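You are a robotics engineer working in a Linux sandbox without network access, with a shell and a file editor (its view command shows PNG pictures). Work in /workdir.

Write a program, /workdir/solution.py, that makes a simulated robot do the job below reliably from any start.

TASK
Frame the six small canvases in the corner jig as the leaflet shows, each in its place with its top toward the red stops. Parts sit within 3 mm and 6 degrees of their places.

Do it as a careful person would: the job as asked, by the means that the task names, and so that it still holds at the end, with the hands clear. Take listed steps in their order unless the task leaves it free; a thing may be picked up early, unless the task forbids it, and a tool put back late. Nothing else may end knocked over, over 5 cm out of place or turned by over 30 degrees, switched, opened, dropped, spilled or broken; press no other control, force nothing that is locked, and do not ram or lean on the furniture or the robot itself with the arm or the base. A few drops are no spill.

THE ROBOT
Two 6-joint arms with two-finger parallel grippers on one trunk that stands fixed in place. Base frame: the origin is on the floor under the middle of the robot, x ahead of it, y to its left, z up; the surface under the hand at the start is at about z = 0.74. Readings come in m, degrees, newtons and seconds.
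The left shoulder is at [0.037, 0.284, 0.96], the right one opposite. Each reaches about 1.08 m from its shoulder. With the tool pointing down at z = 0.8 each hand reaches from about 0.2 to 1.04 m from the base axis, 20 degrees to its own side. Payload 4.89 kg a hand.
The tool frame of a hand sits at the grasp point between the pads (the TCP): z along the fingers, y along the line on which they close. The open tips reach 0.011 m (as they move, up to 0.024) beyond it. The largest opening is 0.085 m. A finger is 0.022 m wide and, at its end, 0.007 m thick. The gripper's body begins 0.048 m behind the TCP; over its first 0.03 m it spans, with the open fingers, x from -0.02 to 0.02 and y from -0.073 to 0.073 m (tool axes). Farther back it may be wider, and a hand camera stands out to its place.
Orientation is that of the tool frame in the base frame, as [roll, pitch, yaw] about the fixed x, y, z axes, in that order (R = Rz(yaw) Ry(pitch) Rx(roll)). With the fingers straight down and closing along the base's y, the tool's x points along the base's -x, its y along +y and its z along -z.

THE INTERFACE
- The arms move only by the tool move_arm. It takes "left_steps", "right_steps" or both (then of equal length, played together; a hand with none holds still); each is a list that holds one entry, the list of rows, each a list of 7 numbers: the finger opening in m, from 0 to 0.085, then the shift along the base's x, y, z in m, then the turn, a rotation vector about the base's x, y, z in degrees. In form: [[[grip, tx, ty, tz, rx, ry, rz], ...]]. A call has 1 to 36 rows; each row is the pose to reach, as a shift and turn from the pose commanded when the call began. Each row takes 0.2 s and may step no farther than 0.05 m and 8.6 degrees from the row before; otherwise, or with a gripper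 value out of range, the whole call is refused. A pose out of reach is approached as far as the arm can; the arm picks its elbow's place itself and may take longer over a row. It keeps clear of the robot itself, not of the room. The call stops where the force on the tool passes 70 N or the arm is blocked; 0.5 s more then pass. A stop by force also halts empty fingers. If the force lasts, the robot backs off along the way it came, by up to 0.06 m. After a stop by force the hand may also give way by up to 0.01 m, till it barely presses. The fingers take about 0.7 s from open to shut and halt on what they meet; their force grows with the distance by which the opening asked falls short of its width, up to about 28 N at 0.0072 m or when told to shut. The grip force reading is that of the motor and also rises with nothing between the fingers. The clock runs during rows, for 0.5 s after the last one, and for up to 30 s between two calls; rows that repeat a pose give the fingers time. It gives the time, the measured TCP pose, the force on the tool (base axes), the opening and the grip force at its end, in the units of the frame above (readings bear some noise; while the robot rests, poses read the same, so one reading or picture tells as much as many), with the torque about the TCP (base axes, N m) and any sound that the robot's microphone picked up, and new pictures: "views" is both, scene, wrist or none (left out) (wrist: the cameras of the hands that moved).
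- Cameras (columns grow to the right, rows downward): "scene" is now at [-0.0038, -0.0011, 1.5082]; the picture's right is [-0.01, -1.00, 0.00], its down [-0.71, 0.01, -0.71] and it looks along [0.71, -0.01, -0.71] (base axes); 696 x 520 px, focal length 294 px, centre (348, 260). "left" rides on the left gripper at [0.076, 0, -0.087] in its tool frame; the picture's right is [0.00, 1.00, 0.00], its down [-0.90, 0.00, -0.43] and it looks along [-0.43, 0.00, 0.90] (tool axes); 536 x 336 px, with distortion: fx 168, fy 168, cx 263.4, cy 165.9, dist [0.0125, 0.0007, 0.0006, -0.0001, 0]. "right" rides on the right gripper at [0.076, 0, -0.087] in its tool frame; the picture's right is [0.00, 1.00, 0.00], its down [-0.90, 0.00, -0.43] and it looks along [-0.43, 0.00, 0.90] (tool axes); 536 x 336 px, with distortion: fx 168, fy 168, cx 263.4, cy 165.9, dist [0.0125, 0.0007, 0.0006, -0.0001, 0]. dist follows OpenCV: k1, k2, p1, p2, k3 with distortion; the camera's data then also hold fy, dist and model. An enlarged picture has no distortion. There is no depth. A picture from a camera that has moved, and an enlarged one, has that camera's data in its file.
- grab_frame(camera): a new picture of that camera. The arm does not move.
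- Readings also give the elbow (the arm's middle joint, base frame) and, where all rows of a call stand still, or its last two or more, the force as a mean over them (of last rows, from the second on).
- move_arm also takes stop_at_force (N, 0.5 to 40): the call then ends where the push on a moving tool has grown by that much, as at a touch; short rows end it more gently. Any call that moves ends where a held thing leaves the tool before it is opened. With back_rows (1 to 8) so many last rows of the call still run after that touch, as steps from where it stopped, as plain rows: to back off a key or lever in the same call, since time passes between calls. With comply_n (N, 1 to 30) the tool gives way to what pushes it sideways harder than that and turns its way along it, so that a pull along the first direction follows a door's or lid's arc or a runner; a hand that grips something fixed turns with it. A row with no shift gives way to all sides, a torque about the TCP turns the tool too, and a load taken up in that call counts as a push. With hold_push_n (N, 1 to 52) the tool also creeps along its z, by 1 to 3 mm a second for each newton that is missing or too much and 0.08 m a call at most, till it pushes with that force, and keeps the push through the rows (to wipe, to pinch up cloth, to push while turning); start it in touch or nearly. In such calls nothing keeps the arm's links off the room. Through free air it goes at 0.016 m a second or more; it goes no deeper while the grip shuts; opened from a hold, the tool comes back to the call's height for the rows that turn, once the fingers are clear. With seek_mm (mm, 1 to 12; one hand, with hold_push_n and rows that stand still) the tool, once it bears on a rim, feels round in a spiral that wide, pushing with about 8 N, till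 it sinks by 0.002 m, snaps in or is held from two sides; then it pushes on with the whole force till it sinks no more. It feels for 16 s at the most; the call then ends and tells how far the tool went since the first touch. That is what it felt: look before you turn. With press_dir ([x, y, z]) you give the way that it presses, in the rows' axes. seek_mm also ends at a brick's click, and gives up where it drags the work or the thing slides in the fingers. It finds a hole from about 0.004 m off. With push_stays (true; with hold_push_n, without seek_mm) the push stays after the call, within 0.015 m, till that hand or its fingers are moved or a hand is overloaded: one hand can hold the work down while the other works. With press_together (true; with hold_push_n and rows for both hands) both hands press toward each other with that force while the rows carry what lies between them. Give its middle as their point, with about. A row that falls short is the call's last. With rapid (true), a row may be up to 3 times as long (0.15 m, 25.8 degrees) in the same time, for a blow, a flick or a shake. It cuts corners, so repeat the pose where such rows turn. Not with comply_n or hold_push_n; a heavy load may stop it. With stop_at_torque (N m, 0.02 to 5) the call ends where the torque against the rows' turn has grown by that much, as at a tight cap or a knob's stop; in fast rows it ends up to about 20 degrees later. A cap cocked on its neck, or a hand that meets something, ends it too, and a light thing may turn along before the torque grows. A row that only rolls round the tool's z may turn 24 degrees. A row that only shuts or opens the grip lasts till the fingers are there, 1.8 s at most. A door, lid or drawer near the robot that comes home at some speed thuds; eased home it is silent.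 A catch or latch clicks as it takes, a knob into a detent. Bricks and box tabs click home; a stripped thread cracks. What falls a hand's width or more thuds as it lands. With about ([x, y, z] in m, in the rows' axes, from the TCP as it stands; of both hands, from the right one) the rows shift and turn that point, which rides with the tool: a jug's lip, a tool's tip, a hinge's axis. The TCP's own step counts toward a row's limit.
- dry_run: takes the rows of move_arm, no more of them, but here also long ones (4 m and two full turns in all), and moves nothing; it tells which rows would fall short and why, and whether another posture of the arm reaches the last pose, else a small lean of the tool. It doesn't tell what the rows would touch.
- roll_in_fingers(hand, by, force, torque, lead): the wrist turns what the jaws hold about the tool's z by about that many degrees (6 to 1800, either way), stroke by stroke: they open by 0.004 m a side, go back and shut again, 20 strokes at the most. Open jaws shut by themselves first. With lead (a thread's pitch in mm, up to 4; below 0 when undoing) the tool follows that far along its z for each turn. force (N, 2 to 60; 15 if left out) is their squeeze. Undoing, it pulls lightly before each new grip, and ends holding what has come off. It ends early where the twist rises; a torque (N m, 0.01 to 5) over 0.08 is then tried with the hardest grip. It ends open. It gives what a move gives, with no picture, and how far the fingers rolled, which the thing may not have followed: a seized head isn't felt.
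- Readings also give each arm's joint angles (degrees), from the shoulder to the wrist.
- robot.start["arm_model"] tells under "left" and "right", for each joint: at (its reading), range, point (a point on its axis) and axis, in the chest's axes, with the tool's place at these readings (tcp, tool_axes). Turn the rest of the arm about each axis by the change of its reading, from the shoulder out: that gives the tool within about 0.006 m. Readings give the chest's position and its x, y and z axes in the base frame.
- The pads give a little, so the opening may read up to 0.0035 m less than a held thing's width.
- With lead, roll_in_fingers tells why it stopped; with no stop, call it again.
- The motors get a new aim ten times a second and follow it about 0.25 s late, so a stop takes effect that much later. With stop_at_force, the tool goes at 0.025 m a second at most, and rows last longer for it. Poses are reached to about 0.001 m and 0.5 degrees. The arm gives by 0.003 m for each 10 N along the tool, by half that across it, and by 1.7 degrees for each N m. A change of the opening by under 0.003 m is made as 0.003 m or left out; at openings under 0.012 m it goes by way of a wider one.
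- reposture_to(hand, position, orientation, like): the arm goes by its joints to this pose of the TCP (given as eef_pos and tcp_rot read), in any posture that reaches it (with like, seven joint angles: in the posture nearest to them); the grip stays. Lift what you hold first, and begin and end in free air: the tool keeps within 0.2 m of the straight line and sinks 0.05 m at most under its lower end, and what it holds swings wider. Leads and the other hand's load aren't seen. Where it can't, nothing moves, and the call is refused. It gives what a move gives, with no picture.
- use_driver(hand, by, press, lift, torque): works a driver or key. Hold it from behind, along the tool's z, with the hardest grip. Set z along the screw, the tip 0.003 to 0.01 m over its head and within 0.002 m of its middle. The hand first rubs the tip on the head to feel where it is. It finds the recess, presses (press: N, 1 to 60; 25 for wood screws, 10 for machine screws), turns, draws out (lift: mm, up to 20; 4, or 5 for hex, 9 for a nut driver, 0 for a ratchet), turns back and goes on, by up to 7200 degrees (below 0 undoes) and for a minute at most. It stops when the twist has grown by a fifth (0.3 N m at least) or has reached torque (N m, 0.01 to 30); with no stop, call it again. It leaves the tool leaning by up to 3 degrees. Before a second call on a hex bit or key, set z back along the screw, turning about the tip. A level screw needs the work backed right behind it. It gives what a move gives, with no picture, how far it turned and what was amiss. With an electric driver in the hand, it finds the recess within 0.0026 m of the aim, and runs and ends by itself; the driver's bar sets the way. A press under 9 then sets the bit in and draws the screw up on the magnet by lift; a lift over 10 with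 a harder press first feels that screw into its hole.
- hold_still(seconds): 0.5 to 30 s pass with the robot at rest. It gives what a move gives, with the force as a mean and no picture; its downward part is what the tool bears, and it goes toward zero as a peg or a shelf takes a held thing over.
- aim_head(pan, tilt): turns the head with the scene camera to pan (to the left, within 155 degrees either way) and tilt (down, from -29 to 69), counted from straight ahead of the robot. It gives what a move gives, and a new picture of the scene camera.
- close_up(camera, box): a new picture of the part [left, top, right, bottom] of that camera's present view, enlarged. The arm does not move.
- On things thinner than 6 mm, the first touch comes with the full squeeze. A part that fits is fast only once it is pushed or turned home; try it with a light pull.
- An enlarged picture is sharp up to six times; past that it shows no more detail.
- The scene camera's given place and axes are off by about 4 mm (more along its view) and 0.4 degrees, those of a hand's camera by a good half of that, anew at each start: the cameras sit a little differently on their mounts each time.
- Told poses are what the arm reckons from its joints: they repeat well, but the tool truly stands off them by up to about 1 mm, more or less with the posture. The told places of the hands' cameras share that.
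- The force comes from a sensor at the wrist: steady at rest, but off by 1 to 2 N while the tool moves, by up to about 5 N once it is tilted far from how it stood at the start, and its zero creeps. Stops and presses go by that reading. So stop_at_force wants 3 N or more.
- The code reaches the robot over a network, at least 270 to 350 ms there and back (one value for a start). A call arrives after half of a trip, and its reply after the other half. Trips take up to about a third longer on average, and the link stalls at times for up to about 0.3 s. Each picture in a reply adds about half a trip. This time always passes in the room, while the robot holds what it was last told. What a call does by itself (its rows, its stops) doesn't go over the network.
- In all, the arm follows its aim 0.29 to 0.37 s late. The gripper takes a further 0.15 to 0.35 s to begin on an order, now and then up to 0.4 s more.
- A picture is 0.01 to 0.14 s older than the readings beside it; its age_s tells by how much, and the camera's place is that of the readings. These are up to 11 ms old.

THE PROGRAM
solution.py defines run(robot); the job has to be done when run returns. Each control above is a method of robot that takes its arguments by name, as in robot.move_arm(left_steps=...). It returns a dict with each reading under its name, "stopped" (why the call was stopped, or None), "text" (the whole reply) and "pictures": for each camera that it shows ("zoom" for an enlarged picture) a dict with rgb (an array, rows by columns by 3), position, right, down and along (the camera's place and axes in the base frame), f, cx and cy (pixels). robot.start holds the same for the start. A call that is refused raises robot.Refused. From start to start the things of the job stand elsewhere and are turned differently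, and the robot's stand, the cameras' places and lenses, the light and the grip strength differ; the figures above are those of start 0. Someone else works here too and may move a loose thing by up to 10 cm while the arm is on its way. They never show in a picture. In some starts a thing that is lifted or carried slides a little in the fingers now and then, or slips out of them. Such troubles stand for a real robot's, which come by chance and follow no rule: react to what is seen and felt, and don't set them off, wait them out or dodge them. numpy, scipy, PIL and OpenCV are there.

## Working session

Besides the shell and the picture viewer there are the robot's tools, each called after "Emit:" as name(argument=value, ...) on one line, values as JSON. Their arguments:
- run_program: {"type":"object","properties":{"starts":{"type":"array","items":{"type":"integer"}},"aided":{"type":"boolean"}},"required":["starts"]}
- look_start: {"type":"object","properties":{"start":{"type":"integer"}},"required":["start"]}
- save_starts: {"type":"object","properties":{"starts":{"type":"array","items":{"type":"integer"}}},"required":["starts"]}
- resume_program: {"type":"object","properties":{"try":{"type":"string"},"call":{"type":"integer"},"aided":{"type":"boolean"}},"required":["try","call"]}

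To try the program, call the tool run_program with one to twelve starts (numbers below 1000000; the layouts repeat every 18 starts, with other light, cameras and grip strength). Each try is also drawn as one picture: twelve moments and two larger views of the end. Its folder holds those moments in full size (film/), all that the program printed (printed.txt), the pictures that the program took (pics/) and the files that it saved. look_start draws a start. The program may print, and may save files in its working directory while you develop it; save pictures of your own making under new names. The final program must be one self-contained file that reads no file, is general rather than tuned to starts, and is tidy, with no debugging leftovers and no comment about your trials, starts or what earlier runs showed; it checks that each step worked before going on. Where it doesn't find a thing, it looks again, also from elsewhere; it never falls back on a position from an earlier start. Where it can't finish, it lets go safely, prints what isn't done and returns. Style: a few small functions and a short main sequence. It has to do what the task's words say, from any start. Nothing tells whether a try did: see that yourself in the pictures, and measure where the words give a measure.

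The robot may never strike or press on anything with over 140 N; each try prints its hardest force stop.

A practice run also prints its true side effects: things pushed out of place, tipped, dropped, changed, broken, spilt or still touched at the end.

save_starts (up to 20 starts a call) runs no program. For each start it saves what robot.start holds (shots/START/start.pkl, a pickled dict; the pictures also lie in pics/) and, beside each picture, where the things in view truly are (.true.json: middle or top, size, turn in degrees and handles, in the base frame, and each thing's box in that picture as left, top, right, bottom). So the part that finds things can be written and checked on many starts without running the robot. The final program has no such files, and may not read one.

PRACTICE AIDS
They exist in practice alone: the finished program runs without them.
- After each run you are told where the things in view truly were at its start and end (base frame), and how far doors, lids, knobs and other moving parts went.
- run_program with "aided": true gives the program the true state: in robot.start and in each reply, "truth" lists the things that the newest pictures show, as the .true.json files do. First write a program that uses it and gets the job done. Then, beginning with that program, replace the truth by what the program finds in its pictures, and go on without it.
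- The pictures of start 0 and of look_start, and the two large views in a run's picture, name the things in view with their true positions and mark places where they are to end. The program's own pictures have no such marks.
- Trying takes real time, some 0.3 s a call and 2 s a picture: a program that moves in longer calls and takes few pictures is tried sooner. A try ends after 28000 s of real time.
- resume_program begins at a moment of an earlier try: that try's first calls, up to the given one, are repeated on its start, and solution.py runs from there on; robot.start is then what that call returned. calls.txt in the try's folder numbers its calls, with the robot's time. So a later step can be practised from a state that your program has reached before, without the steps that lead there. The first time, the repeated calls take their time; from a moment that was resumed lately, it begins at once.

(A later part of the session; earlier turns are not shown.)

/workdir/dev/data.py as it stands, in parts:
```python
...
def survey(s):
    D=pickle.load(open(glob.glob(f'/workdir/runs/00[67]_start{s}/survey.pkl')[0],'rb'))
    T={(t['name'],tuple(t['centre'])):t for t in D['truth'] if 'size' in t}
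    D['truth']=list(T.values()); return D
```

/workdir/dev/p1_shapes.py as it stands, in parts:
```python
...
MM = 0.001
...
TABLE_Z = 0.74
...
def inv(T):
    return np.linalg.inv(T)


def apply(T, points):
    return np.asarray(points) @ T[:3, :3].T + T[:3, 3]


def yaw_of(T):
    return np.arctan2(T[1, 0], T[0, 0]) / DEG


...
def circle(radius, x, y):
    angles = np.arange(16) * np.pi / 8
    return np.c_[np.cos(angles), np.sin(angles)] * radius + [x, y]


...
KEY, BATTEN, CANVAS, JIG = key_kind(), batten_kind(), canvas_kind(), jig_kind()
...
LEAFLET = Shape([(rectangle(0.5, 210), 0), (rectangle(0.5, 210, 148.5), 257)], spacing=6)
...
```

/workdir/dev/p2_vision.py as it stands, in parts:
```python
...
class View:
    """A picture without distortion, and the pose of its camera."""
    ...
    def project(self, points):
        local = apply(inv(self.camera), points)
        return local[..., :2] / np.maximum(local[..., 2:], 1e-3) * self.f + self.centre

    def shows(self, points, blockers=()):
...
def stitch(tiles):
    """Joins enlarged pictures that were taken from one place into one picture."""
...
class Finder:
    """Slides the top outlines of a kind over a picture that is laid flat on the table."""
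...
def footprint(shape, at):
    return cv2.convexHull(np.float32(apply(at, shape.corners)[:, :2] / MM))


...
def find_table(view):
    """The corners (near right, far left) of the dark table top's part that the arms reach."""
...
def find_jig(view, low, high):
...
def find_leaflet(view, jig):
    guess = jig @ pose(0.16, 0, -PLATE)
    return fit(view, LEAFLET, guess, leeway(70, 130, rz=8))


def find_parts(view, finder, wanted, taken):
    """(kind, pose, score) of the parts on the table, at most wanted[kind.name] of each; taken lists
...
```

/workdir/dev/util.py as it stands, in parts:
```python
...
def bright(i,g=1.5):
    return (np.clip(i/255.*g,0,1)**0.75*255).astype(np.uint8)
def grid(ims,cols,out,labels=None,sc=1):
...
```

```bash
cd /workdir/dev; ls; cat p1_shapes.py
```

```text
base0.py
data.py
fit0.py
g.png
g2.png
grid.py
m0.png
m1.png
meas1.py
meas2.py
meas3.py
meas4.py
meas5.py
mont.py
p1_shapes.py
p2_vision.py
prm.pkl
prm2.pkl
t_survey.py
tr.py
util.py
"""Frames six small canvases in the corner jig, in the order of the leaflet.

The head camera finds the parts. Each is then measured by a hand camera, picked up,
measured again in the fingers over its seat, lowered until it bears, and checked.
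Poses are 4 x 4 matrices in the base frame, in metres; outlines are given in mm.
"""
import itertools
from collections import namedtuple

import cv2
import numpy as np
from scipy import fft, ndimage, optimize
from scipy.spatial.transform import Rotation

MM = 0.001
DEG = np.pi / 180
TABLE_Z = 0.74
PLATE = 0.008


class Setback(Exception):
    """A step did not work, but may be tried anew."""


# ---------------------------------------------------------------- geometry

def pose(x=0.0, y=0.0, z=0.0, yaw=0.0):
    """A level pose; yaw in degrees."""
    c, s = np.cos(yaw * DEG), np.sin(yaw * DEG)
    return np.array([[c, -s, 0, x], [s, c, 0, y], [0, 0, 1, z], [0, 0, 0, 1.0]])


def turn(x=0.0, y=0.0, z=0.0):
    """A rotation vector in degrees, as a pose."""
    return twist([0, 0, 0, x * DEG, y * DEG, z * DEG])


def twist(step):
    """A shift followed by a rotation vector in radians, as a pose."""
    result = pose(*step[:3])
    result[:3, :3] = cv2.Rodrigues(np.array(step[3:], float))[0]
    return result


def untwist(T):
    return np.r_[T[:3, 3], Rotation.from_matrix(T[:3, :3]).as_rotvec()]


def inv(T):
    return np.linalg.inv(T)


def apply(T, points):
    return np.asarray(points) @ T[:3, :3].T + T[:3, 3]


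def yaw_of(T):
    return np.arctan2(T[1, 0], T[0, 0]) / DEG


def wrap(degrees):
    return (degrees + 180) % 360 - 180


def unit(vectors):
    return vectors / (np.linalg.norm(vectors, axis=-1, keepdims=True) + 1e-12)


def leeway(x=0.0, y=0.0, z=0.0, rx=0.0, ry=0.0, rz=0.0):
    """How far a pose may be off along and about its axes, given in mm and degrees."""
    return np.array([x * MM, y * MM, z * MM, rx * DEG, ry * DEG, rz * DEG])


# ---------------------------------------------------------------- shapes

def rectangle(half_x, half_y, x=0.0, y=0.0):
    return np.array([[1, 1], [-1, 1], [-1, -1], [1, -1]]) * [half_x, half_y] + np.array([x, y], float)


def circle(radius, x, y):
    angles = np.arange(16) * np.pi / 8
    return np.c_[np.cos(angles), np.sin(angles)] * radius + [x, y]


def inset(outline, by):
    sides = unit(np.roll(outline, -1, 0) - outline)
    inward = np.sign(cv2.contourArea(np.float32(outline), True)) * sides[:, ::-1] * [-1, 1]
    before = np.roll(inward, 1, 0)
    return outline + by * (inward + before) / (1 + np.sum(inward * before, 1))[:, None]


def prism(outline, bottom, top):
    return [(outline, bottom), (outline, top)]


class Shape:
    """A solid made of lofts, each a list of (outline, height) rings."""

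    def __init__(self, *lofts, spacing=2.0):
        edges, self.faces = [], []
        for loft in lofts:
            rings = [np.c_[outline, np.full(len(outline), z)] * MM for outline, z in loft]
            self.faces += [rings[0], rings[-1]]
            for ring in rings:
                edges += zip(ring, np.roll(ring, -1, 0))
            for low, high in zip(rings, rings[1:]):
                self.faces += list(np.stack([low, np.roll(low, -1, 0), np.roll(high, -1, 0), high], 1))
                if len(low) < 16:
                    edges += zip(low, high)
        self.points, self.tangents = sample_edges(edges, spacing * MM)
        self.corners = np.unique(np.vstack(self.faces), axis=0)
        self.triangles = np.array([f[[0, i, i + 1]] for f in self.faces for i in range(1, len(f) - 1)])
        self.face_starts = np.cumsum([0] + [len(f) - 2 for f in self.faces[:-1]])

    def hides(self, points, eye):
        """Which points lie behind the solid, seen from the eye (all in its own frame)."""
        a, b, c = np.float32(self.triangles - eye).transpose(1, 0, 2)
        rays = np.float32(points - eye)
        u, v, w = rays @ np.cross(a, b).T, rays @ np.cross(b, c).T, rays @ np.cross(c, a).T
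        share = np.sum(a * np.cross(b, c), 1) / (u + v + w + 1e-20)
        limit = 1 - 0.3 * MM / np.linalg.norm(rays, axis=1, keepdims=True)
        hits = (np.sign(u) == np.sign(v)) & (np.sign(u) == np.sign(w)) & (share > 0) & (share < limit)
        return np.logical_xor.reduceat(hits, self.face_starts, axis=1).any(1)


def sample_edges(edges, spacing):
    points, tangents = [], []
    for a, b in edges:
        count = max(1, round(np.linalg.norm(b - a) / spacing))
        points.append(a + np.outer((np.arange(count) + 0.5) / count, b - a))
        tangents.append(np.tile(unit(b - a), (count, 1)))
    return np.vstack(points), np.vstack(tangents)


# A grip: its place on the part (mm), the direction across the jaws' line of closing
# (degrees), the width between the jaws and the lowest and highest place of the tips (mm).
Grip = namedtuple("Grip", "x y yaw width low high")
# A kind of part: top_outlines are (outline, height) seen from above; it looks alike
# after a turn by period degrees.
Kind = namedtuple("Kind", "name shape top_outlines period grips")


def bar_kind(name, half_length, pegs):
    along, into = np.array([-1, -1]) / 2 ** 0.5, np.array([-1, 1]) / 2 ** 0.5
    notch = np.array([half_length - 30, -8]) + np.array(
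        [-4.3 * along, -7.0 * along + 12.2 * into, 7.0 * along + 12.2 * into, 4.3 * along])
    end = np.vstack([[half_length - 10, 12], notch, [half_length - 44, -22]])
    flange = np.vstack([end, end[::-1] * [-1, 1]])
    rim = np.array([[half_length, 22], [-half_length, 22], [10 - half_length, 12], [half_length - 10, 12]])
    pins = [[(circle(3, x, -3), 8), (circle(3, x, -3), 13), (circle(2, x, -3), 15.5)] for x in pegs]
    shape = Shape(prism(flange, 0, 8), prism(rim, 0, 24), *pins, spacing=2.5)
    return Kind(name, shape, [(flange, 8), (rim, 24)], 360, [Grip(0, 17, 0, 10, 10, 18)])


def key_kind():
    bow = np.array([[12, 6.8], [0, 4.05], [-12, 6.8], [-12, -6.8], [0, -4.05], [12, -6.8]])
    shape = Shape([(inset(bow, 1.3), 0), (bow, 1.3), (bow, 13.7), (inset(bow, 1.3), 15)], spacing=0.8)
    grips = [Grip(0, 0, 0, 13.6, 8, 10), Grip(0, 0, 90, 24, 8, 10)]
    return Kind("bow tie key", shape, [(bow, 13.7)], 180, grips)


def batten_kind():
    strip, pads = rectangle(103, 12), [rectangle(14.7, 24.7, x) for x in (-66, 0, 66)]
    holes = [[(circle(3.6, x, 0), 8)] for x in (-92, 92)]
    blocks = [[(pad, 8), (pad, 14), (inset(pad, 1.5), 16)] for pad in pads]
    shape = Shape(prism(strip, 0, 8), *blocks, *holes, spacing=2.5)
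    grips = [Grip(0, 0, 0, 49.4, 4, 10), Grip(0, 0, 90, 29.4, 9, 11)]
    return Kind("batten", shape, [(strip, 8)] + [(pad, 14) for pad in pads], 180, grips)


def canvas_kind():
    face = rectangle(25, 35)
    grips = [Grip(0, 0, 90, 50, 4, 9), Grip(0, 0, 0, 70, 4, 9)]
    return Kind("canvas", Shape(prism(face, 0, 14), spacing=1.5), [(face, 14)], 180, grips)


def jig_kind():
    """The origin lies on the plate, x points to the red stops."""
    plate, label = rectangle(124, 140), rectangle(5.6, 30, 115.3)
    corner = np.array([[0, 0], [0, -40], [14, -40], [14, 14], [-40, 14], [-40, 0]]) + [101.6, 117.6]
    stops = [corner * signs for signs in itertools.product((1, -1), repeat=2)]
    blocks = [[(stop, 0), (stop, 8.7), (inset(stop, 1.5), 12)] for stop in stops]
    shape = Shape(prism(plate, -PLATE / MM, 0), [(label, 0)], *blocks, spacing=3)
    return Kind("jig", shape, [(plate, 0)] + [(stop, 9) for stop in stops], 180, [])


def tip_reach(opening):
    """How far the finger tips lie beyond the TCP."""
    return np.interp(opening / MM, [14, 30, 50, 70, 85], [24.1, 23.5, 20.8, 16.2, 11]) * MM


def finger_pads(opening):
    tip, half = tip_reach(opening) / MM, opening / MM / 2
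    pads = [rectangle(11, 3.3, 0, side * (half + 3.3)) for side in (1, -1)]
    return [[(pad, tip - 37.6), (pad, tip - 3.2), (pad * [0.7, 1], tip)] for pad in pads]


def gripper_shape(opening):
    """What the gripper hides from its own camera, in the tool frame."""
    tip, half = tip_reach(opening) / MM, opening / MM / 2
    links = [[(rectangle(20, 32, 0, side * 43), -70), (rectangle(14, 14, 0, side * (half + 14)), tip - 40),
              (rectangle(8, 6, 0, side * (half + 7)), tip - 14)] for side in (1, -1)]
    return Shape(*finger_pads(opening), *links, prism(rectangle(32, 40), -120, -48), spacing=50)


LONG_BAR = bar_kind("long bar", 116.8, [])
SHORT_BAR = bar_kind("short bar", 100.8, [-42, 42])
KEY, BATTEN, CANVAS, JIG = key_kind(), batten_kind(), canvas_kind(), jig_kind()
# The leaflet leans back; its origin is the middle of its foot.
LEAFLET = Shape([(rectangle(0.5, 210), 0), (rectangle(0.5, 210, 148.5), 257)], spacing=6)

# The leaflet's steps: what goes where in the jig, as (kind, motif, seat).
STEPS = [
    [(LONG_BAR, None, pose(side * 0.079, 0, 0, -90 * side)) for side in (1, -1)],
    [(SHORT_BAR, None, pose(0, side * 0.095, 0, 90 - 90 * side)) for side in (1, -1)],
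    [(KEY, None, pose(x * 0.071, y * 0.087, 0, -45 * x * y)) for x in (1, -1) for y in (1, -1)],
    [(BATTEN, None, pose(side * 0.042, 0, 0.008, 90)) for side in (1, -1)],
    [(CANVAS, motif, pose(0.042, y, 0.016, -90))
     for motif, y in (("dandelion", 0.066), ("zebra", 0), ("ladybird", -0.066))],
    [(CANVAS, motif, pose(-0.042, y, 0.016, -90))
     for motif, y in (("leopard", 0.066), ("ginkgo", 0), ("knot", -0.066))],
]
```

```bash
cd /workdir/dev; cat p2_vision.py; cat t_survey.py; cat data.py; cat util.py
```

```text
# ---------------------------------------------------------------- pictures

class View:
    """A picture without distortion, and the pose of its camera."""

    def __init__(self, picture, correction=np.eye(4)):
        camera = pose(*picture["position"])
        axes = np.array([picture["right"], picture["down"], picture["along"]]).T
        camera[:3, :3] = Rotation.from_matrix(axes).as_matrix()
        self.camera = camera @ correction
        self.rgb, self.f = picture["rgb"], picture["f"]
        self.centre = np.array([picture["cx"], picture["cy"]]) - 0.5
        self.size = np.array(self.rgb.shape[1::-1])
        self.tone = cv2.GaussianBlur(np.sqrt(self.rgb + np.float32(4)), (0, 0), 0.8)
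        self.blockers = []

    def project(self, points):
        local = apply(inv(self.camera), points)
        return local[..., :2] / np.maximum(local[..., 2:], 1e-3) * self.f + self.centre

    def shows(self, points, blockers=()):
        pixels = self.project(points)
        seen = np.all((pixels > 2) & (pixels < self.size - 3), axis=1)
        for shape, at in [*blockers, *self.blockers]:
            if seen.any():
                back = inv(at)
                seen[seen] = ~shape.hides(apply(back, points[seen]), apply(back, self.camera[:3, 3]))
        return seen

    def tones_at(self, pixels):
        return cv2.remap(self.tone, np.float32(pixels), None, cv2.INTER_LINEAR, borderMode=cv2.BORDER_REPLICATE)

    def colours_at(self, points):
        return self.tones_at(self.project(points)[None])[0] ** 2

    def from_above(self, xs, ys, z):
        """The picture laid on the plane at height z; rows go with x, columns with y."""
        return self.tones_at(self.project(np.stack(np.broadcast_arrays(xs[:, None], ys, z), -1)))


def stitch(tiles):
    """Joins enlarged pictures that were taken from one place into one picture."""
    f = tiles[0]["f"]
    corners = [(np.array([[0, 0], t["rgb"].shape[1::-1]]) - [t["cx"], t["cy"]]) * f / t["f"] for t in tiles]
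    low, high = np.min(corners, (0, 1)), np.max(corners, (0, 1))
    rgb = np.zeros((*np.int32(high - low)[::-1], 3), np.uint8)
    for tile, (corner, _) in zip(tiles, corners):
        scale = f / tile["f"]
        matrix = np.c_[np.eye(2) * scale, corner - low + (scale - 1) / 2]
        cv2.warpAffine(tile["rgb"], matrix, rgb.shape[1::-1], rgb, cv2.INTER_CUBIC, cv2.BORDER_TRANSPARENT)
    return dict(tiles[0], rgb=rgb, cx=-low[0], cy=-low[1])


# ---------------------------------------------------------------- fitting a shape to a picture

def edge_samples(view, shape, at, pivot, blockers):
    """Pixels on the shape's visible edges, their normals, and how a twist moves them across."""
    points = apply(at, shape.points)
    seen = view.shows(points, [(shape, at), *blockers])
    points, tangents = points[seen], shape.tangents[seen] @ at[:3, :3].T
    pixels = view.project(points)
    normals = unit(view.project(points + tangents * 1e-4) - pixels)[:, ::-1] * [-1, 1]
    moved = [view.project(apply(pivot @ twist(step) @ inv(pivot), points)) for step in np.eye(6) * 1e-5]
    return pixels, normals, np.sum((np.array(moved) - pixels) * normals, 2).T / 1e-5


def edges_across(view, pixels, normals, reach):
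    """Strength (0 to 1) and exact offset of the edges within reach of each pixel, at half-pixel steps."""
    offsets = np.arange(-2 * reach - 2, 2 * reach + 3) / 2
    lines = pixels[:, None] + normals[:, None] * offsets[:, None]
    tones = sum(view.tones_at(lines + normals[:, None, ::-1] * [-s, s]) for s in (-2.4, -0.8, 0.8, 2.4)) / 4
    slope = np.linalg.norm(tones[:, 2:] - tones[:, :-2], axis=2)
    before, here, after = slope[:, :-2], slope[:, 1:-1], slope[:, 2:]
    strength = np.where((here > before) & (here >= after), here ** 2 / (here ** 2 + 0.4 ** 2), 0)
    return np.float32(strength), offsets[2:-2] + 0.25 * (before - after) / (before - 2 * here + after - 1e-6)


def search_step(view, pixels, normals, jacobian, basis):
    """Tries a grid of twists within the basis; gives the best, a narrower basis and the grid's pitch."""
    _, effects, axes = np.linalg.svd(jacobian @ basis / len(pixels) ** 0.5, full_matrices=False)
    basis, pitch = basis @ axes.T, 0.4
    while np.prod(2 * np.round(effects / pitch) + 1) > 3000:
        pitch *= 1.1
    grids = [np.arange(-n, n + 1) * pitch / (e + 1e-9) for e, n in zip(effects, np.round(effects / pitch))]
    trials = np.stack(np.meshgrid(*grids), -1).reshape(-1, len(grids))
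    shifts = np.float32(trials) @ np.float32(jacobian @ basis).T
    reach = int(min(np.abs(shifts).max() + 3 * pitch + 2, 250))
    width = 2 * int(2 * pitch) + 3
    strength = cv2.blur(cv2.dilate(edges_across(view, pixels, normals, reach)[0], np.ones((1, width))), (width, 1))
    columns = np.clip(np.rint(2 * (shifts + reach)), 0, 4 * reach).astype(int)
    scores = strength[np.arange(len(pixels)), columns].mean(1) - 0.005 * np.sum(trials ** 2, 1)
    return basis @ trials[scores.argmax()], basis * np.minimum(1, 3 * pitch / (effects + 1e-9)), pitch


def fit(view, shape, guess, span, blockers=(), pivot=np.eye(4)):
    """The pose within span of the guess at which the shape's edges lie on the picture's, and a score
    from 0 to 1. The span holds along and about the pivot, a frame fixed in the shape."""
    at, basis, pitch = guess, np.diag(span)[:, span > 0], np.inf
    for _ in range(8):
        pixels, normals, jacobian = edge_samples(view, shape, at, at @ pivot, blockers)
        if len(pixels) < 12:
            return guess, 0.0
        if pitch < 0.7:
            break
        step, basis, pitch = search_step(view, pixels, normals, jacobian, basis)
        at = at @ pivot @ twist(step) @ inv(pivot)
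    strength, offsets = edges_across(view, pixels, normals, 4)
    moved = untwist(inv(guess @ pivot) @ at @ pivot) / (span + 1e-9) * (span > 0)
    jacobian, step, rows = jacobian * span, np.zeros(6), np.arange(len(pixels))
    for tolerance in (1.5, 1.0, 0.7, 0.7, 0.7):
        support = strength * np.exp(-0.5 * ((offsets - (jacobian @ step)[:, None]) / tolerance) ** 2)
        best = support.argmax(1)
        weighted = jacobian.T * support[rows, best]
        step = np.linalg.solve(weighted @ jacobian + 4 * np.eye(6), weighted @ offsets[rows, best] - 4 * moved)
    return at @ pivot @ twist(step * span) @ inv(pivot), float(support.max(1).mean())


# ---------------------------------------------------------------- finding things on the table

class Finder:
    """Slides the top outlines of a kind over a picture that is laid flat on the table."""
    CELL = 2 * MM

    def __init__(self, view, low, high, floor=TABLE_Z):
        self.view, self.low, self.floor, self.spectra = view, np.array(low), floor, {}
        self.size = [fft.next_fast_len(int(n)) for n in (np.array(high) - low) / self.CELL]

    def spectrum(self, height):
        """Of the edges in a plane: complex numbers whose angle is twice that of the edge."""
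        if height not in self.spectra:
            xs, ys = [a + (np.arange(2 * n) - 0.5) * self.CELL / 2 for a, n in zip(self.low, self.size)]
            along_x, along_y = np.gradient(self.view.from_above(xs, ys, self.floor + height * MM), axis=(0, 1))
            field = np.sum((along_x + 1j * along_y) ** 2, 2)
            field = (field / (np.abs(field) + 0.3 ** 2)).reshape(self.size[0], 2, -1, 2).mean((1, 3))
            self.spectra[height] = fft.fft2(np.complex64(ndimage.gaussian_filter(field, 0.7)))
        return self.spectra[height]

    def scores(self, outlines, yaw):
        total, rotation = 0, pose(yaw=yaw)[:2, :2]
        for height, (points, tangents) in outlines.items():
            template = np.zeros(self.size, np.complex64)
            cells = np.rint(points @ rotation.T * MM / self.CELL).astype(int) % self.size
            np.add.at(template, tuple(cells.T), -(tangents @ rotation.T @ [1, 1j]) ** 2)
            total = total + self.spectrum(height) * fft.fft2(template).conj()
        return fft.ifft2(total).real / sum(len(points) for points, _ in outlines.values())

    def candidates(self, kind, count, allowed=None):
        """The likeliest level poses of a kind, best first."""
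        edges = {}
        for outline, height in kind.top_outlines:
            edges.setdefault(height, []).extend(zip(outline, np.roll(outline, -1, 0)))
        outlines = {height: sample_edges(sides, 1.0) for height, sides in edges.items()}
        radius = np.linalg.norm(kind.shape.corners[:, :2], axis=1).max()
        best, yaws = np.full(self.size, -1.0), np.zeros(self.size)
        for yaw in np.arange(0, kind.period, 0.005 / radius / DEG):
            scores = self.scores(outlines, yaw)
            yaws[scores > best] = yaw
            best = np.maximum(best, scores)
        cells = np.argwhere(best == ndimage.maximum_filter(best, 5))
        cells = cells[np.argsort(-best[tuple(cells.T)])]
        poses = (pose(*(self.low + cell * self.CELL), self.floor, yaws[tuple(cell)]) for cell in cells)
        return list(itertools.islice(filter(allowed, poses), count))


def footprint(shape, at):
    return cv2.convexHull(np.float32(apply(at, shape.corners)[:, :2] / MM))


def overlap(outline, other):
    """The share of a footprint that another one covers."""
    return cv2.intersectConvexConvex(outline, other)[0] / cv2.contourArea(outline)


def find_table(view):
    """The corners (near right, far left) of the dark table top's part that the arms reach."""
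    xs, ys = np.arange(0.25, 1.35, 2 * MM), np.arange(-0.85, 0.6, 2 * MM)
    light = view.from_above(xs, ys, TABLE_Z).sum(2)
    profile = np.median(light[:, (ys > 0.25) & (ys < 0.55)], axis=1)
    back = np.argmax(np.diff(profile) * (xs[1:] > 0.85))
    front = np.argmax(np.diff(profile) * (np.abs(xs[back] - xs[1:] - 0.58) < 0.1))
    right = np.argmin(np.diff(np.median(light[front:back], axis=0)) * (ys[1:] < -0.45))
    return np.array([xs[front], ys[right]]) + MM, np.array([xs[back], ys[-1]]) + MM


def find_jig(view, low, high):
    guesses = Finder(view, low, high, TABLE_Z + PLATE).candidates(JIG, 2)
    at, score = max((fit(view, JIG.shape, guess, leeway(5, 5, rz=3)) for guess in guesses), key=lambda f: f[1])
    stops = np.array([[0.108, y, 0.012] for y in (-0.124, -0.1, 0.1, 0.124)])

    def redness(turned):
        colours = view.colours_at(apply(turned, stops))
        return np.median(colours[:, 0] / colours[:, 1])
    return max(at, at @ pose(yaw=180), key=redness), score


def find_leaflet(view, jig):
    guess = jig @ pose(0.16, 0, -PLATE)
    return fit(view, LEAFLET, guess, leeway(70, 130, rz=8))


def find_parts(view, finder, wanted, taken):
    """(kind, pose, score) of the parts on the table, at most wanted[kind.name] of each; taken lists
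    the footprints where none can lie."""
    found, taken = [], list(taken)
    for kinds in ([LONG_BAR, SHORT_BAR, BATTEN], [CANVAS], [KEY]):
        fits = []
        for kind in filter(lambda k: wanted[k.name], kinds):
            def is_free(at):
                return all(overlap(footprint(kind.shape, at), other) < 0.25 for other in taken)
            for guess in finder.candidates(kind, 2 * wanted[kind.name] + 6, is_free):
                fits.append((kind, *fit(view, kind.shape, guess, leeway(4, 4, 3, rz=20 if kind is KEY else 5))))
        for kind, at, score in sorted(fits, key=lambda f: -f[2]):
            outline = footprint(kind.shape, at)
            if (score > 0.25 and sum(k is kind for k, _, _ in found) < wanted[kind.name]
                    and all(overlap(outline, other) < 0.25 for other in taken)):
                found.append((kind, at, score))
                taken.append(outline)
    return found

import time, sys
exec(open('p1_shapes.py').read()+open('p2_vision.py').read())
from data import *; from util import *
wanted={'long bar':3,'short bar':3,'batten':3,'canvas':7,'bow tie key':5}
for s in map(int,sys.argv[1:]):
    D=survey(s); t0=time.time(); full=View(D['full']); v=View(stitch(D['tiles']))
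    low,high=find_table(full); jig,sj=find_jig(v,low,high); lf,sl=find_leaflet(full,jig)
    shadow=apply(lf,LEAFLET.corners); eye=v.camera[:3,3]; shadow=eye+(shadow-eye)*((TABLE_Z-eye[2])/(shadow[:,2:]-eye[2]))
    taken=[footprint(JIG.shape,jig),cv2.convexHull(np.float32(shadow[:,:2]/MM))]
    F=find_parts(v,Finder(v,low-.03,high+.03),wanted,taken)
    print(s,'table',low.round(3),high.round(3),'jig',jig[:2,3].round(3),round(yaw_of(jig),1),round(sj,2),'leaf',(inv(jig)@lf)[:2,3].round(3),round(yaw_of(lf),1),round(sl,2),'t',round(time.time()-t0,1))
    out={};n=0
    for k,at,sc in F:
        t=min(D['truth'],key=lambda t:np.linalg.norm(at[:2,3]-t['centre'][:2])); d=np.linalg.norm(at[:2,3]-t['centre'][:2])
        ok=d<0.025 and k.name.split()[0] in t['name']; n+=ok
        out.setdefault(k.name[:4],[]).append('%.2f'%sc+('' if ok else '!'))
    print('   ',n,out)
import pickle, glob, json, numpy as np
def survey(s):
    D=pickle.load(open(glob.glob(f'/workdir/runs/00[67]_start{s}/survey.pkl')[0],'rb'))
    T={(t['name'],tuple(t['centre'])):t for t in D['truth'] if 'size' in t}
    D['truth']=list(T.values()); return D
import numpy as np, cv2, pickle
def bright(i,g=1.5):
    return (np.clip(i/255.*g,0,1)**0.75*255).astype(np.uint8)
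def grid(ims,cols,out,labels=None,sc=1):
    if sc!=1: ims=[cv2.resize(i,None,fx=sc,fy=sc,interpolation=cv2.INTER_AREA if sc<1 else cv2.INTER_CUBIC) for i in ims]
    h=max(i.shape[0] for i in ims); w=max(i.shape[1] for i in ims)
    rows=(len(ims)+cols-1)//cols
    G=np.zeros((rows*h,cols*w,3),np.uint8)
    for k,i in enumerate(ims):
        G[k//cols*h:k//cols*h+i.shape[0],k%cols*w:k%cols*w+i.shape[1]]=i
        if labels: cv2.putText(G,str(labels[k]),(k%cols*w+3,k//cols*h+14),0,0.5,(255,255,0),1)
    cv2.imwrite(out,G[:,:,::-1])
```

```bash
cd /workdir/dev; sed -i 's/def candidates(self, kind, count, allowed=None):/def candidates(self, kind, count, allowed=lambda at: True):/' p2_vision.py; time python3 t_survey.py 0 1 2 3 4 5 6 7 8 9 10 11 12 13 14 15 16 17
```

```text
0 table [ 0.553 -0.571] [1.133 0.599] jig [ 0.761 -0.102] -0.1 0.48 leaf [ 0.166 -0.001] 0.2 0.71 t 7.1
    16 {'long': ['0.81', '0.76', '0.59!'], 'shor': ['0.80', '0.63'], 'batt': ['0.74', '0.71'], 'canv': ['0.80', '0.76', '0.75', '0.74', '0.74', '0.73', '0.49!'], 'bow ': ['0.74', '0.72', '0.71', '0.70', '0.40!']}
1 table [ 0.405 -0.663] [0.985 0.599] jig [ 0.616 -0.199] 0.1 0.49 leaf [0.177 0.001] -0.2 0.72 t 5.9
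    16 {'long': ['0.82', '0.79'], 'shor': ['0.80', '0.77'], 'batt': ['0.73', '0.72'], 'canv': ['0.81', '0.78', '0.72', '0.69', '0.66', '0.65', '0.54!'], 'bow ': ['0.69', '0.56', '0.50', '0.48', '0.39!']}
2 table [ 0.507 -0.575] [1.101 0.599] jig [ 0.715 -0.1  ] -0.4 0.49 leaf [ 0.162 -0.007] -1.0 0.79 t 7.2
    15 {'long': ['0.85', '0.83', '0.52!'], 'shor': ['0.80'], 'batt': ['0.80', '0.64', '0.29!'], 'canv': ['0.84', '0.83', '0.82', '0.81', '0.80', '0.76', '0.49!'], 'bow ': ['0.73', '0.70', '0.66', '0.62', '0.38!']}
3 table [ 0.555 -0.579] [1.139 0.599] jig [ 0.762 -0.107] -0.3 0.58 leaf [0.151 0.003] -2.4 0.78 t 7.0
    16 {'long': ['0.88', '0.87', '0.41!'], 'shor': ['0.85', '0.80'], 'batt': ['0.79', '0.78'], 'canv': ['0.76', '0.76', '0.73', '0.72', '0.72', '0.72', '0.39!'], 'bow ': ['0.77', '0.75!', '0.71', '0.54', '0.35']}
4 table [ 0.401 -0.577] [0.985 0.599] jig [ 0.61  -0.105] -0.1 0.56 leaf [ 0.183 -0.003] -1.0 0.65 t 6.9
    17 {'shor': ['0.83', '0.78', '0.32!'], 'long': ['0.83', '0.74', '0.44!'], 'batt': ['0.78', '0.70'], 'canv': ['0.83', '0.80', '0.77', '0.75', '0.74', '0.72', '0.46!'], 'bow ': ['0.70', '0.65', '0.64', '0.56', '0.37']}
5 table [ 0.543 -0.519] [1.119 0.599] jig [ 0.752 -0.161] -0.1 0.56 leaf [ 0.178 -0.   ] -0.0 0.72 t 6.3
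    14 {'long': ['0.82', '0.80', '0.53!'], 'shor': ['0.77', '0.62'], 'batt': ['0.75', '0.69', '0.28!'], 'canv': ['0.77', '0.77', '0.75', '0.74', '0.70', '0.67', '0.53!'], 'bow ': ['0.73', '0.68', '0.41!', '0.41!', '0.40!']}
6 table [ 0.521 -0.593] [1.121 0.599] jig [ 0.734 -0.11 ] 0.1 0.48 leaf [0.172 0.011] 2.1 0.72 t 5.9
    13 {'shor': ['0.82', '0.72'], 'long': ['0.75', '0.73', '0.59!'], 'batt': ['0.67', '0.53', '0.26!'], 'canv': ['0.77', '0.75', '0.72!', '0.69', '0.65', '0.56!', '0.51!'], 'bow ': ['0.68', '0.66!', '0.63', '0.55', '0.35!']}
7 table [ 0.455 -0.625] [1.041 0.599] jig [ 0.667 -0.151] 0.3 0.77 leaf [ 0.174 -0.   ] 0.2 0.77 t 7.3
    17 {'long': ['0.83', '0.70'], 'batt': ['0.81', '0.80', '0.27!'], 'shor': ['0.79', '0.78'], 'canv': ['0.85', '0.82', '0.81', '0.80', '0.80', '0.75', '0.51!'], 'bow ': ['0.74', '0.73', '0.72', '0.66', '0.37']}
8 table [ 0.505 -0.579] [1.101 0.599] jig [ 0.714 -0.101] -0.3 0.46 leaf [ 0.164 -0.018] 0.2 0.71 t 7.7
    15 {'long': ['0.82', '0.65', '0.48!'], 'shor': ['0.78', '0.64'], 'batt': ['0.73', '0.67', '0.31!'], 'canv': ['0.83', '0.82', '0.81', '0.74', '0.73', '0.73', '0.53!'], 'bow ': ['0.61', '0.56', '0.54!', '0.49', '0.33!']}
9 table [ 0.555 -0.569] [1.147 0.599] jig [ 0.764 -0.098] -0.2 0.65 leaf [0.175 0.001] -1.1 0.68 t 8.1
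    16 {'long': ['0.84', '0.76', '0.44!'], 'shor': ['0.77', '0.70'], 'batt': ['0.74', '0.61'], 'canv': ['0.82', '0.80', '0.78', '0.78', '0.75', '0.68', '0.50!'], 'bow ': ['0.72', '0.63', '0.63', '0.57', '0.37!']}
10 table [ 0.503 -0.577] [1.091 0.599] jig [ 0.718 -0.104] 0.4 0.64 leaf [0.167 0.032] 2.4 0.76 t 7.5
    15 {'long': ['0.83', '0.71', '0.50!'], 'shor': ['0.81', '0.38!'], 'batt': ['0.78', '0.75'], 'canv': ['0.82', '0.82', '0.82', '0.81', '0.80', '0.79', '0.44!'], 'bow ': ['0.73', '0.67', '0.62', '0.61', '0.41!']}
11 table [ 0.495 -0.567] [1.079 0.599] jig [ 0.706 -0.099] -0.0 0.47 leaf [ 0.171 -0.001] 0.8 0.73 t 6.9
    16 {'long': ['0.80', '0.75', '0.42!'], 'batt': ['0.76', '0.65'], 'shor': ['0.73', '0.70'], 'canv': ['0.78', '0.78', '0.77', '0.74', '0.69', '0.68', '0.35!'], 'bow ': ['0.71', '0.70', '0.69', '0.68', '0.39!']}
12 table [ 0.549 -0.583] [1.141 0.599] jig [ 0.764 -0.106] 0.4 0.48 leaf [0.184 0.015] 0.6 0.75 t 7.6
    16 {'long': ['0.83', '0.78', '0.49!'], 'shor': ['0.82', '0.74'], 'batt': ['0.77', '0.73', '0.25!'], 'canv': ['0.85', '0.85', '0.84', '0.83', '0.81', '0.81', '0.43!'], 'bow ': ['0.74', '0.70', '0.70', '0.67', '0.37!']}
13 table [ 0.555 -0.631] [1.139 0.599] jig [ 0.768 -0.156] 0.2 0.72 leaf [ 0.129 -0.007] 0.5 0.7 t 7.3
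    16 {'long': ['0.87', '0.79', '0.49!'], 'shor': ['0.82'], 'batt': ['0.80', '0.70'], 'canv': ['0.83', '0.80', '0.79', '0.79', '0.76', '0.69', '0.47!'], 'bow ': ['0.75', '0.73', '0.69', '0.64', '0.34']}
14 table [ 0.403 -0.679] [0.981 0.599] jig [ 0.612 -0.208] -0.0 0.51 leaf [ 0.16  -0.006] 0.2 0.71 t 6.9
    16 {'shor': ['0.77', '0.69'], 'long': ['0.77', '0.70', '0.45!'], 'batt': ['0.72', '0.69'], 'canv': ['0.80', '0.79', '0.78', '0.71', '0.70', '0.64', '0.50!'], 'bow ': ['0.72', '0.69', '0.66', '0.60', '0.42!']}
15 table [ 0.495 -0.567] [1.075 0.599] jig [ 0.706 -0.102] 0.1 0.5 leaf [0.162 0.   ] -0.9 0.78 t 4.6
    16 {'long': ['0.80', '0.79'], 'shor': ['0.78', '0.72', '0.35!'], 'batt': ['0.78', '0.76', '0.25!'], 'canv': ['0.74', '0.72', '0.70', '0.69', '0.67', '0.66', '0.49!'], 'bow ': ['0.76', '0.69', '0.69', '0.65', '0.38!']}
16 table [ 0.573 -0.575] [1.177 0.599] jig [ 0.778 -0.099] -1.0 0.46 leaf [0.166 0.038] -3.6 0.73 t 4.8
    14 {'batt': ['0.78', '0.53', '0.28!'], 'shor': ['0.73', '0.41!'], 'long': ['0.72', '0.69', '0.56!'], 'canv': ['0.83', '0.81', '0.80', '0.78!', '0.78', '0.74', '0.46!'], 'bow ': ['0.67', '0.65', '0.65', '0.64', '0.44!']}
17 table [ 0.461 -0.577] [0.991 0.599] jig [ 0.612 -0.106] -0.2 0.75 leaf [0.156 0.02 ] 0.6 0.76 t 4.6
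    16 {'batt': ['0.83', '0.83'], 'long': ['0.82', '0.80', '0.48!'], 'shor': ['0.80', '0.77'], 'canv': ['0.85', '0.81', '0.78', '0.76', '0.75', '0.71', '0.37!'], 'bow ': ['0.72', '0.70', '0.69', '0.67', '0.35!']}
real	2m0.384s
user	2m37.055s
sys	0m1.945s
```

View /workdir/start0/pics/000_scene.png

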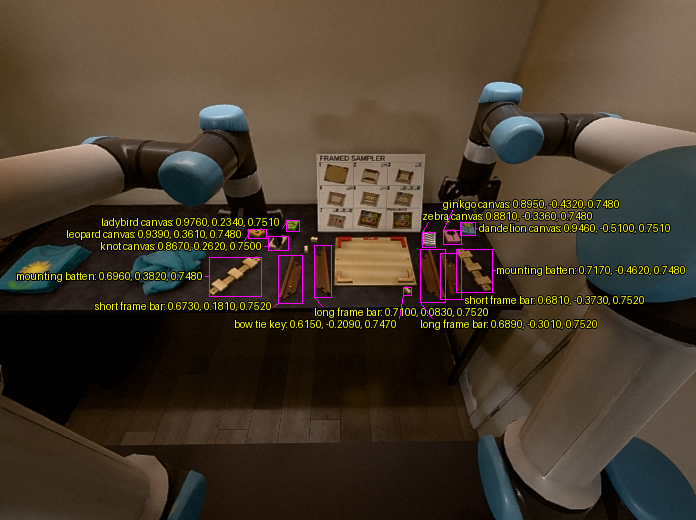

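```bash
cd /workdir/dev; cat > t_survey.py <<'EOF'
import time, sys
exec(open('p1_shapes.py').read()+open('p2_vision.py').read())
from data import *; from util import *
wanted={'long bar':2,'short bar':2,'batten':2,'canvas':6,'bow tie key':4}
def draw(v,items,img=None):
    img=bright(v.rgb).copy() if img is None else img
    for shape,at,col in items:
        p=apply(at,shape.points); p=p[v.shows(p,[(shape,at)])]
        for x,y in v.project(p): cv2.circle(img,(int(x*8+.5),int(y*8+.5)),5,col,-1,cv2.LINE_AA,3)
    return img
if __name__=='__main__':
  for s in map(int,sys.argv[1:]):
    D=survey(s); t0=time.time(); full=View(D['full']); v=View(stitch(D['tiles']))
    low,high=find_table(full); jig,sj=find_jig(v,low,high); lf,sl=find_leaflet(full,jig)
    shadow=apply(lf,LEAFLET.corners); eye=v.camera[:3,3]; shadow=eye+(shadow-eye)*((TABLE_Z-eye[2])/(shadow[:,2:]-eye[2]))
    taken=[footprint(JIG.shape,jig),cv2.convexHull(np.float32(shadow[:,:2]/MM))]
    F=find_parts(v,Finder(v,low-.03,high+.03),wanted,taken)
    print(s,'table',low.round(3),high.round(3),'jig',jig[:2,3].round(3),round(yaw_of(jig),1),round(sj,2),'leaf',(inv(jig)@lf)[:2,3].round(3),round(yaw_of(lf),1),round(sl,2),'t',round(time.time()-t0,1))
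    out={};n=0;items=[(JIG.shape,jig,(0,255,255))]
    for k,at,sc in F:
        t=min(D['truth'],key=lambda t:np.linalg.norm(at[:2,3]-t['centre'][:2])); d=np.linalg.norm(at[:2,3]-t['centre'][:2])
        ok=d<0.025 and k.name.split()[0] in t['name']; n+=ok
        out.setdefault(k.name[:4],[]).append('%.2f'%sc+('' if ok else '!'))
        items.append((k.shape,at,(0,255,0) if ok else (255,0,0)))
    print('   ',n,out, len(D['truth']))
    cv2.imwrite(f'/tmp/sv{s}.png',draw(v,items)[:,:,::-1])
EOF
python3 t_survey.py 2 5 6 8 10 13 16 3; python3 - <<'EOF'
import cv2,sys
sys.path.insert(0,'/workdir/dev')
from util import *
ims=[cv2.imread(f'/tmp/sv{s}.png')[:,:,::-1] for s in (2,5,6)]
print(ims[0].shape)
grid(ims,1,'/tmp/g.png',sc=1)
EOF
```

```text
2 table [ 0.507 -0.575] [1.101 0.599] jig [ 0.715 -0.1  ] -0.4 0.49 leaf [ 0.162 -0.007] -1.0 0.79 t 8.6
    15 {'long': ['0.85', '0.83'], 'shor': ['0.80', '0.48!'], 'batt': ['0.80', '0.64'], 'canv': ['0.84', '0.83', '0.82', '0.81', '0.80', '0.76'], 'bow ': ['0.73', '0.70', '0.66', '0.62']} 16
5 table [ 0.543 -0.519] [1.119 0.599] jig [ 0.752 -0.161] -0.1 0.56 leaf [ 0.178 -0.   ] -0.0 0.72 t 7.9
    14 {'long': ['0.82', '0.80'], 'shor': ['0.77', '0.62'], 'batt': ['0.75', '0.69'], 'canv': ['0.77', '0.77', '0.75', '0.74', '0.70', '0.67'], 'bow ': ['0.73', '0.68', '0.41!', '0.41!']} 16
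6 table [ 0.521 -0.593] [1.121 0.599] jig [ 0.734 -0.11 ] 0.1 0.48 leaf [0.172 0.011] 2.1 0.72 t 8.8
    13 {'shor': ['0.82', '0.72'], 'long': ['0.75', '0.73'], 'batt': ['0.67', '0.53'], 'canv': ['0.77', '0.75', '0.72!', '0.69', '0.65', '0.56!'], 'bow ': ['0.68', '0.66!', '0.63', '0.55']} 16
8 table [ 0.505 -0.579] [1.101 0.599] jig [ 0.714 -0.101] -0.3 0.46 leaf [ 0.164 -0.018] 0.2 0.71 t 7.5
    15 {'long': ['0.82', '0.65'], 'shor': ['0.78', '0.64'], 'batt': ['0.73', '0.67'], 'canv': ['0.83', '0.82', '0.81', '0.74', '0.73', '0.73'], 'bow ': ['0.61', '0.56', '0.54!', '0.49']} 15
10 table [ 0.503 -0.577] [1.091 0.599] jig [ 0.718 -0.104] 0.4 0.64 leaf [0.167 0.032] 2.4 0.76 t 8.0
    15 {'long': ['0.83', '0.71'], 'shor': ['0.81', '0.38!'], 'batt': ['0.78', '0.75'], 'canv': ['0.82', '0.82', '0.82', '0.81', '0.80', '0.79'], 'bow ': ['0.73', '0.67', '0.62', '0.61']} 16
13 table [ 0.555 -0.631] [1.139 0.599] jig [ 0.768 -0.156] 0.2 0.72 leaf [ 0.129 -0.007] 0.5 0.7 t 8.6
    15 {'long': ['0.87', '0.79'], 'shor': ['0.82'], 'batt': ['0.80', '0.70'], 'canv': ['0.83', '0.80', '0.79', '0.79', '0.76', '0.69'], 'bow ': ['0.75', '0.73', '0.69', '0.64']} 16
16 table [ 0.573 -0.575] [1.177 0.599] jig [ 0.778 -0.099] -1.0 0.46 leaf [0.166 0.038] -3.6 0.73 t 5.8
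    14 {'batt': ['0.78', '0.53'], 'shor': ['0.73', '0.49!'], 'long': ['0.72', '0.69'], 'canv': ['0.83', '0.81', '0.80', '0.78!', '0.78', '0.74'], 'bow ': ['0.67', '0.65', '0.65', '0.64']} 16
3 table [ 0.555 -0.579] [1.139 0.599] jig [ 0.762 -0.107] -0.3 0.58 leaf [0.151 0.003] -2.4 0.78 t 6.7
    15 {'long': ['0.88', '0.87'], 'shor': ['0.85', '0.80'], 'batt': ['0.79', '0.78'], 'canv': ['0.76', '0.76', '0.73', '0.72', '0.72', '0.72'], 'bow ': ['0.77', '0.75!', '0.71', '0.54']} 15
(935, 2081, 3)
```

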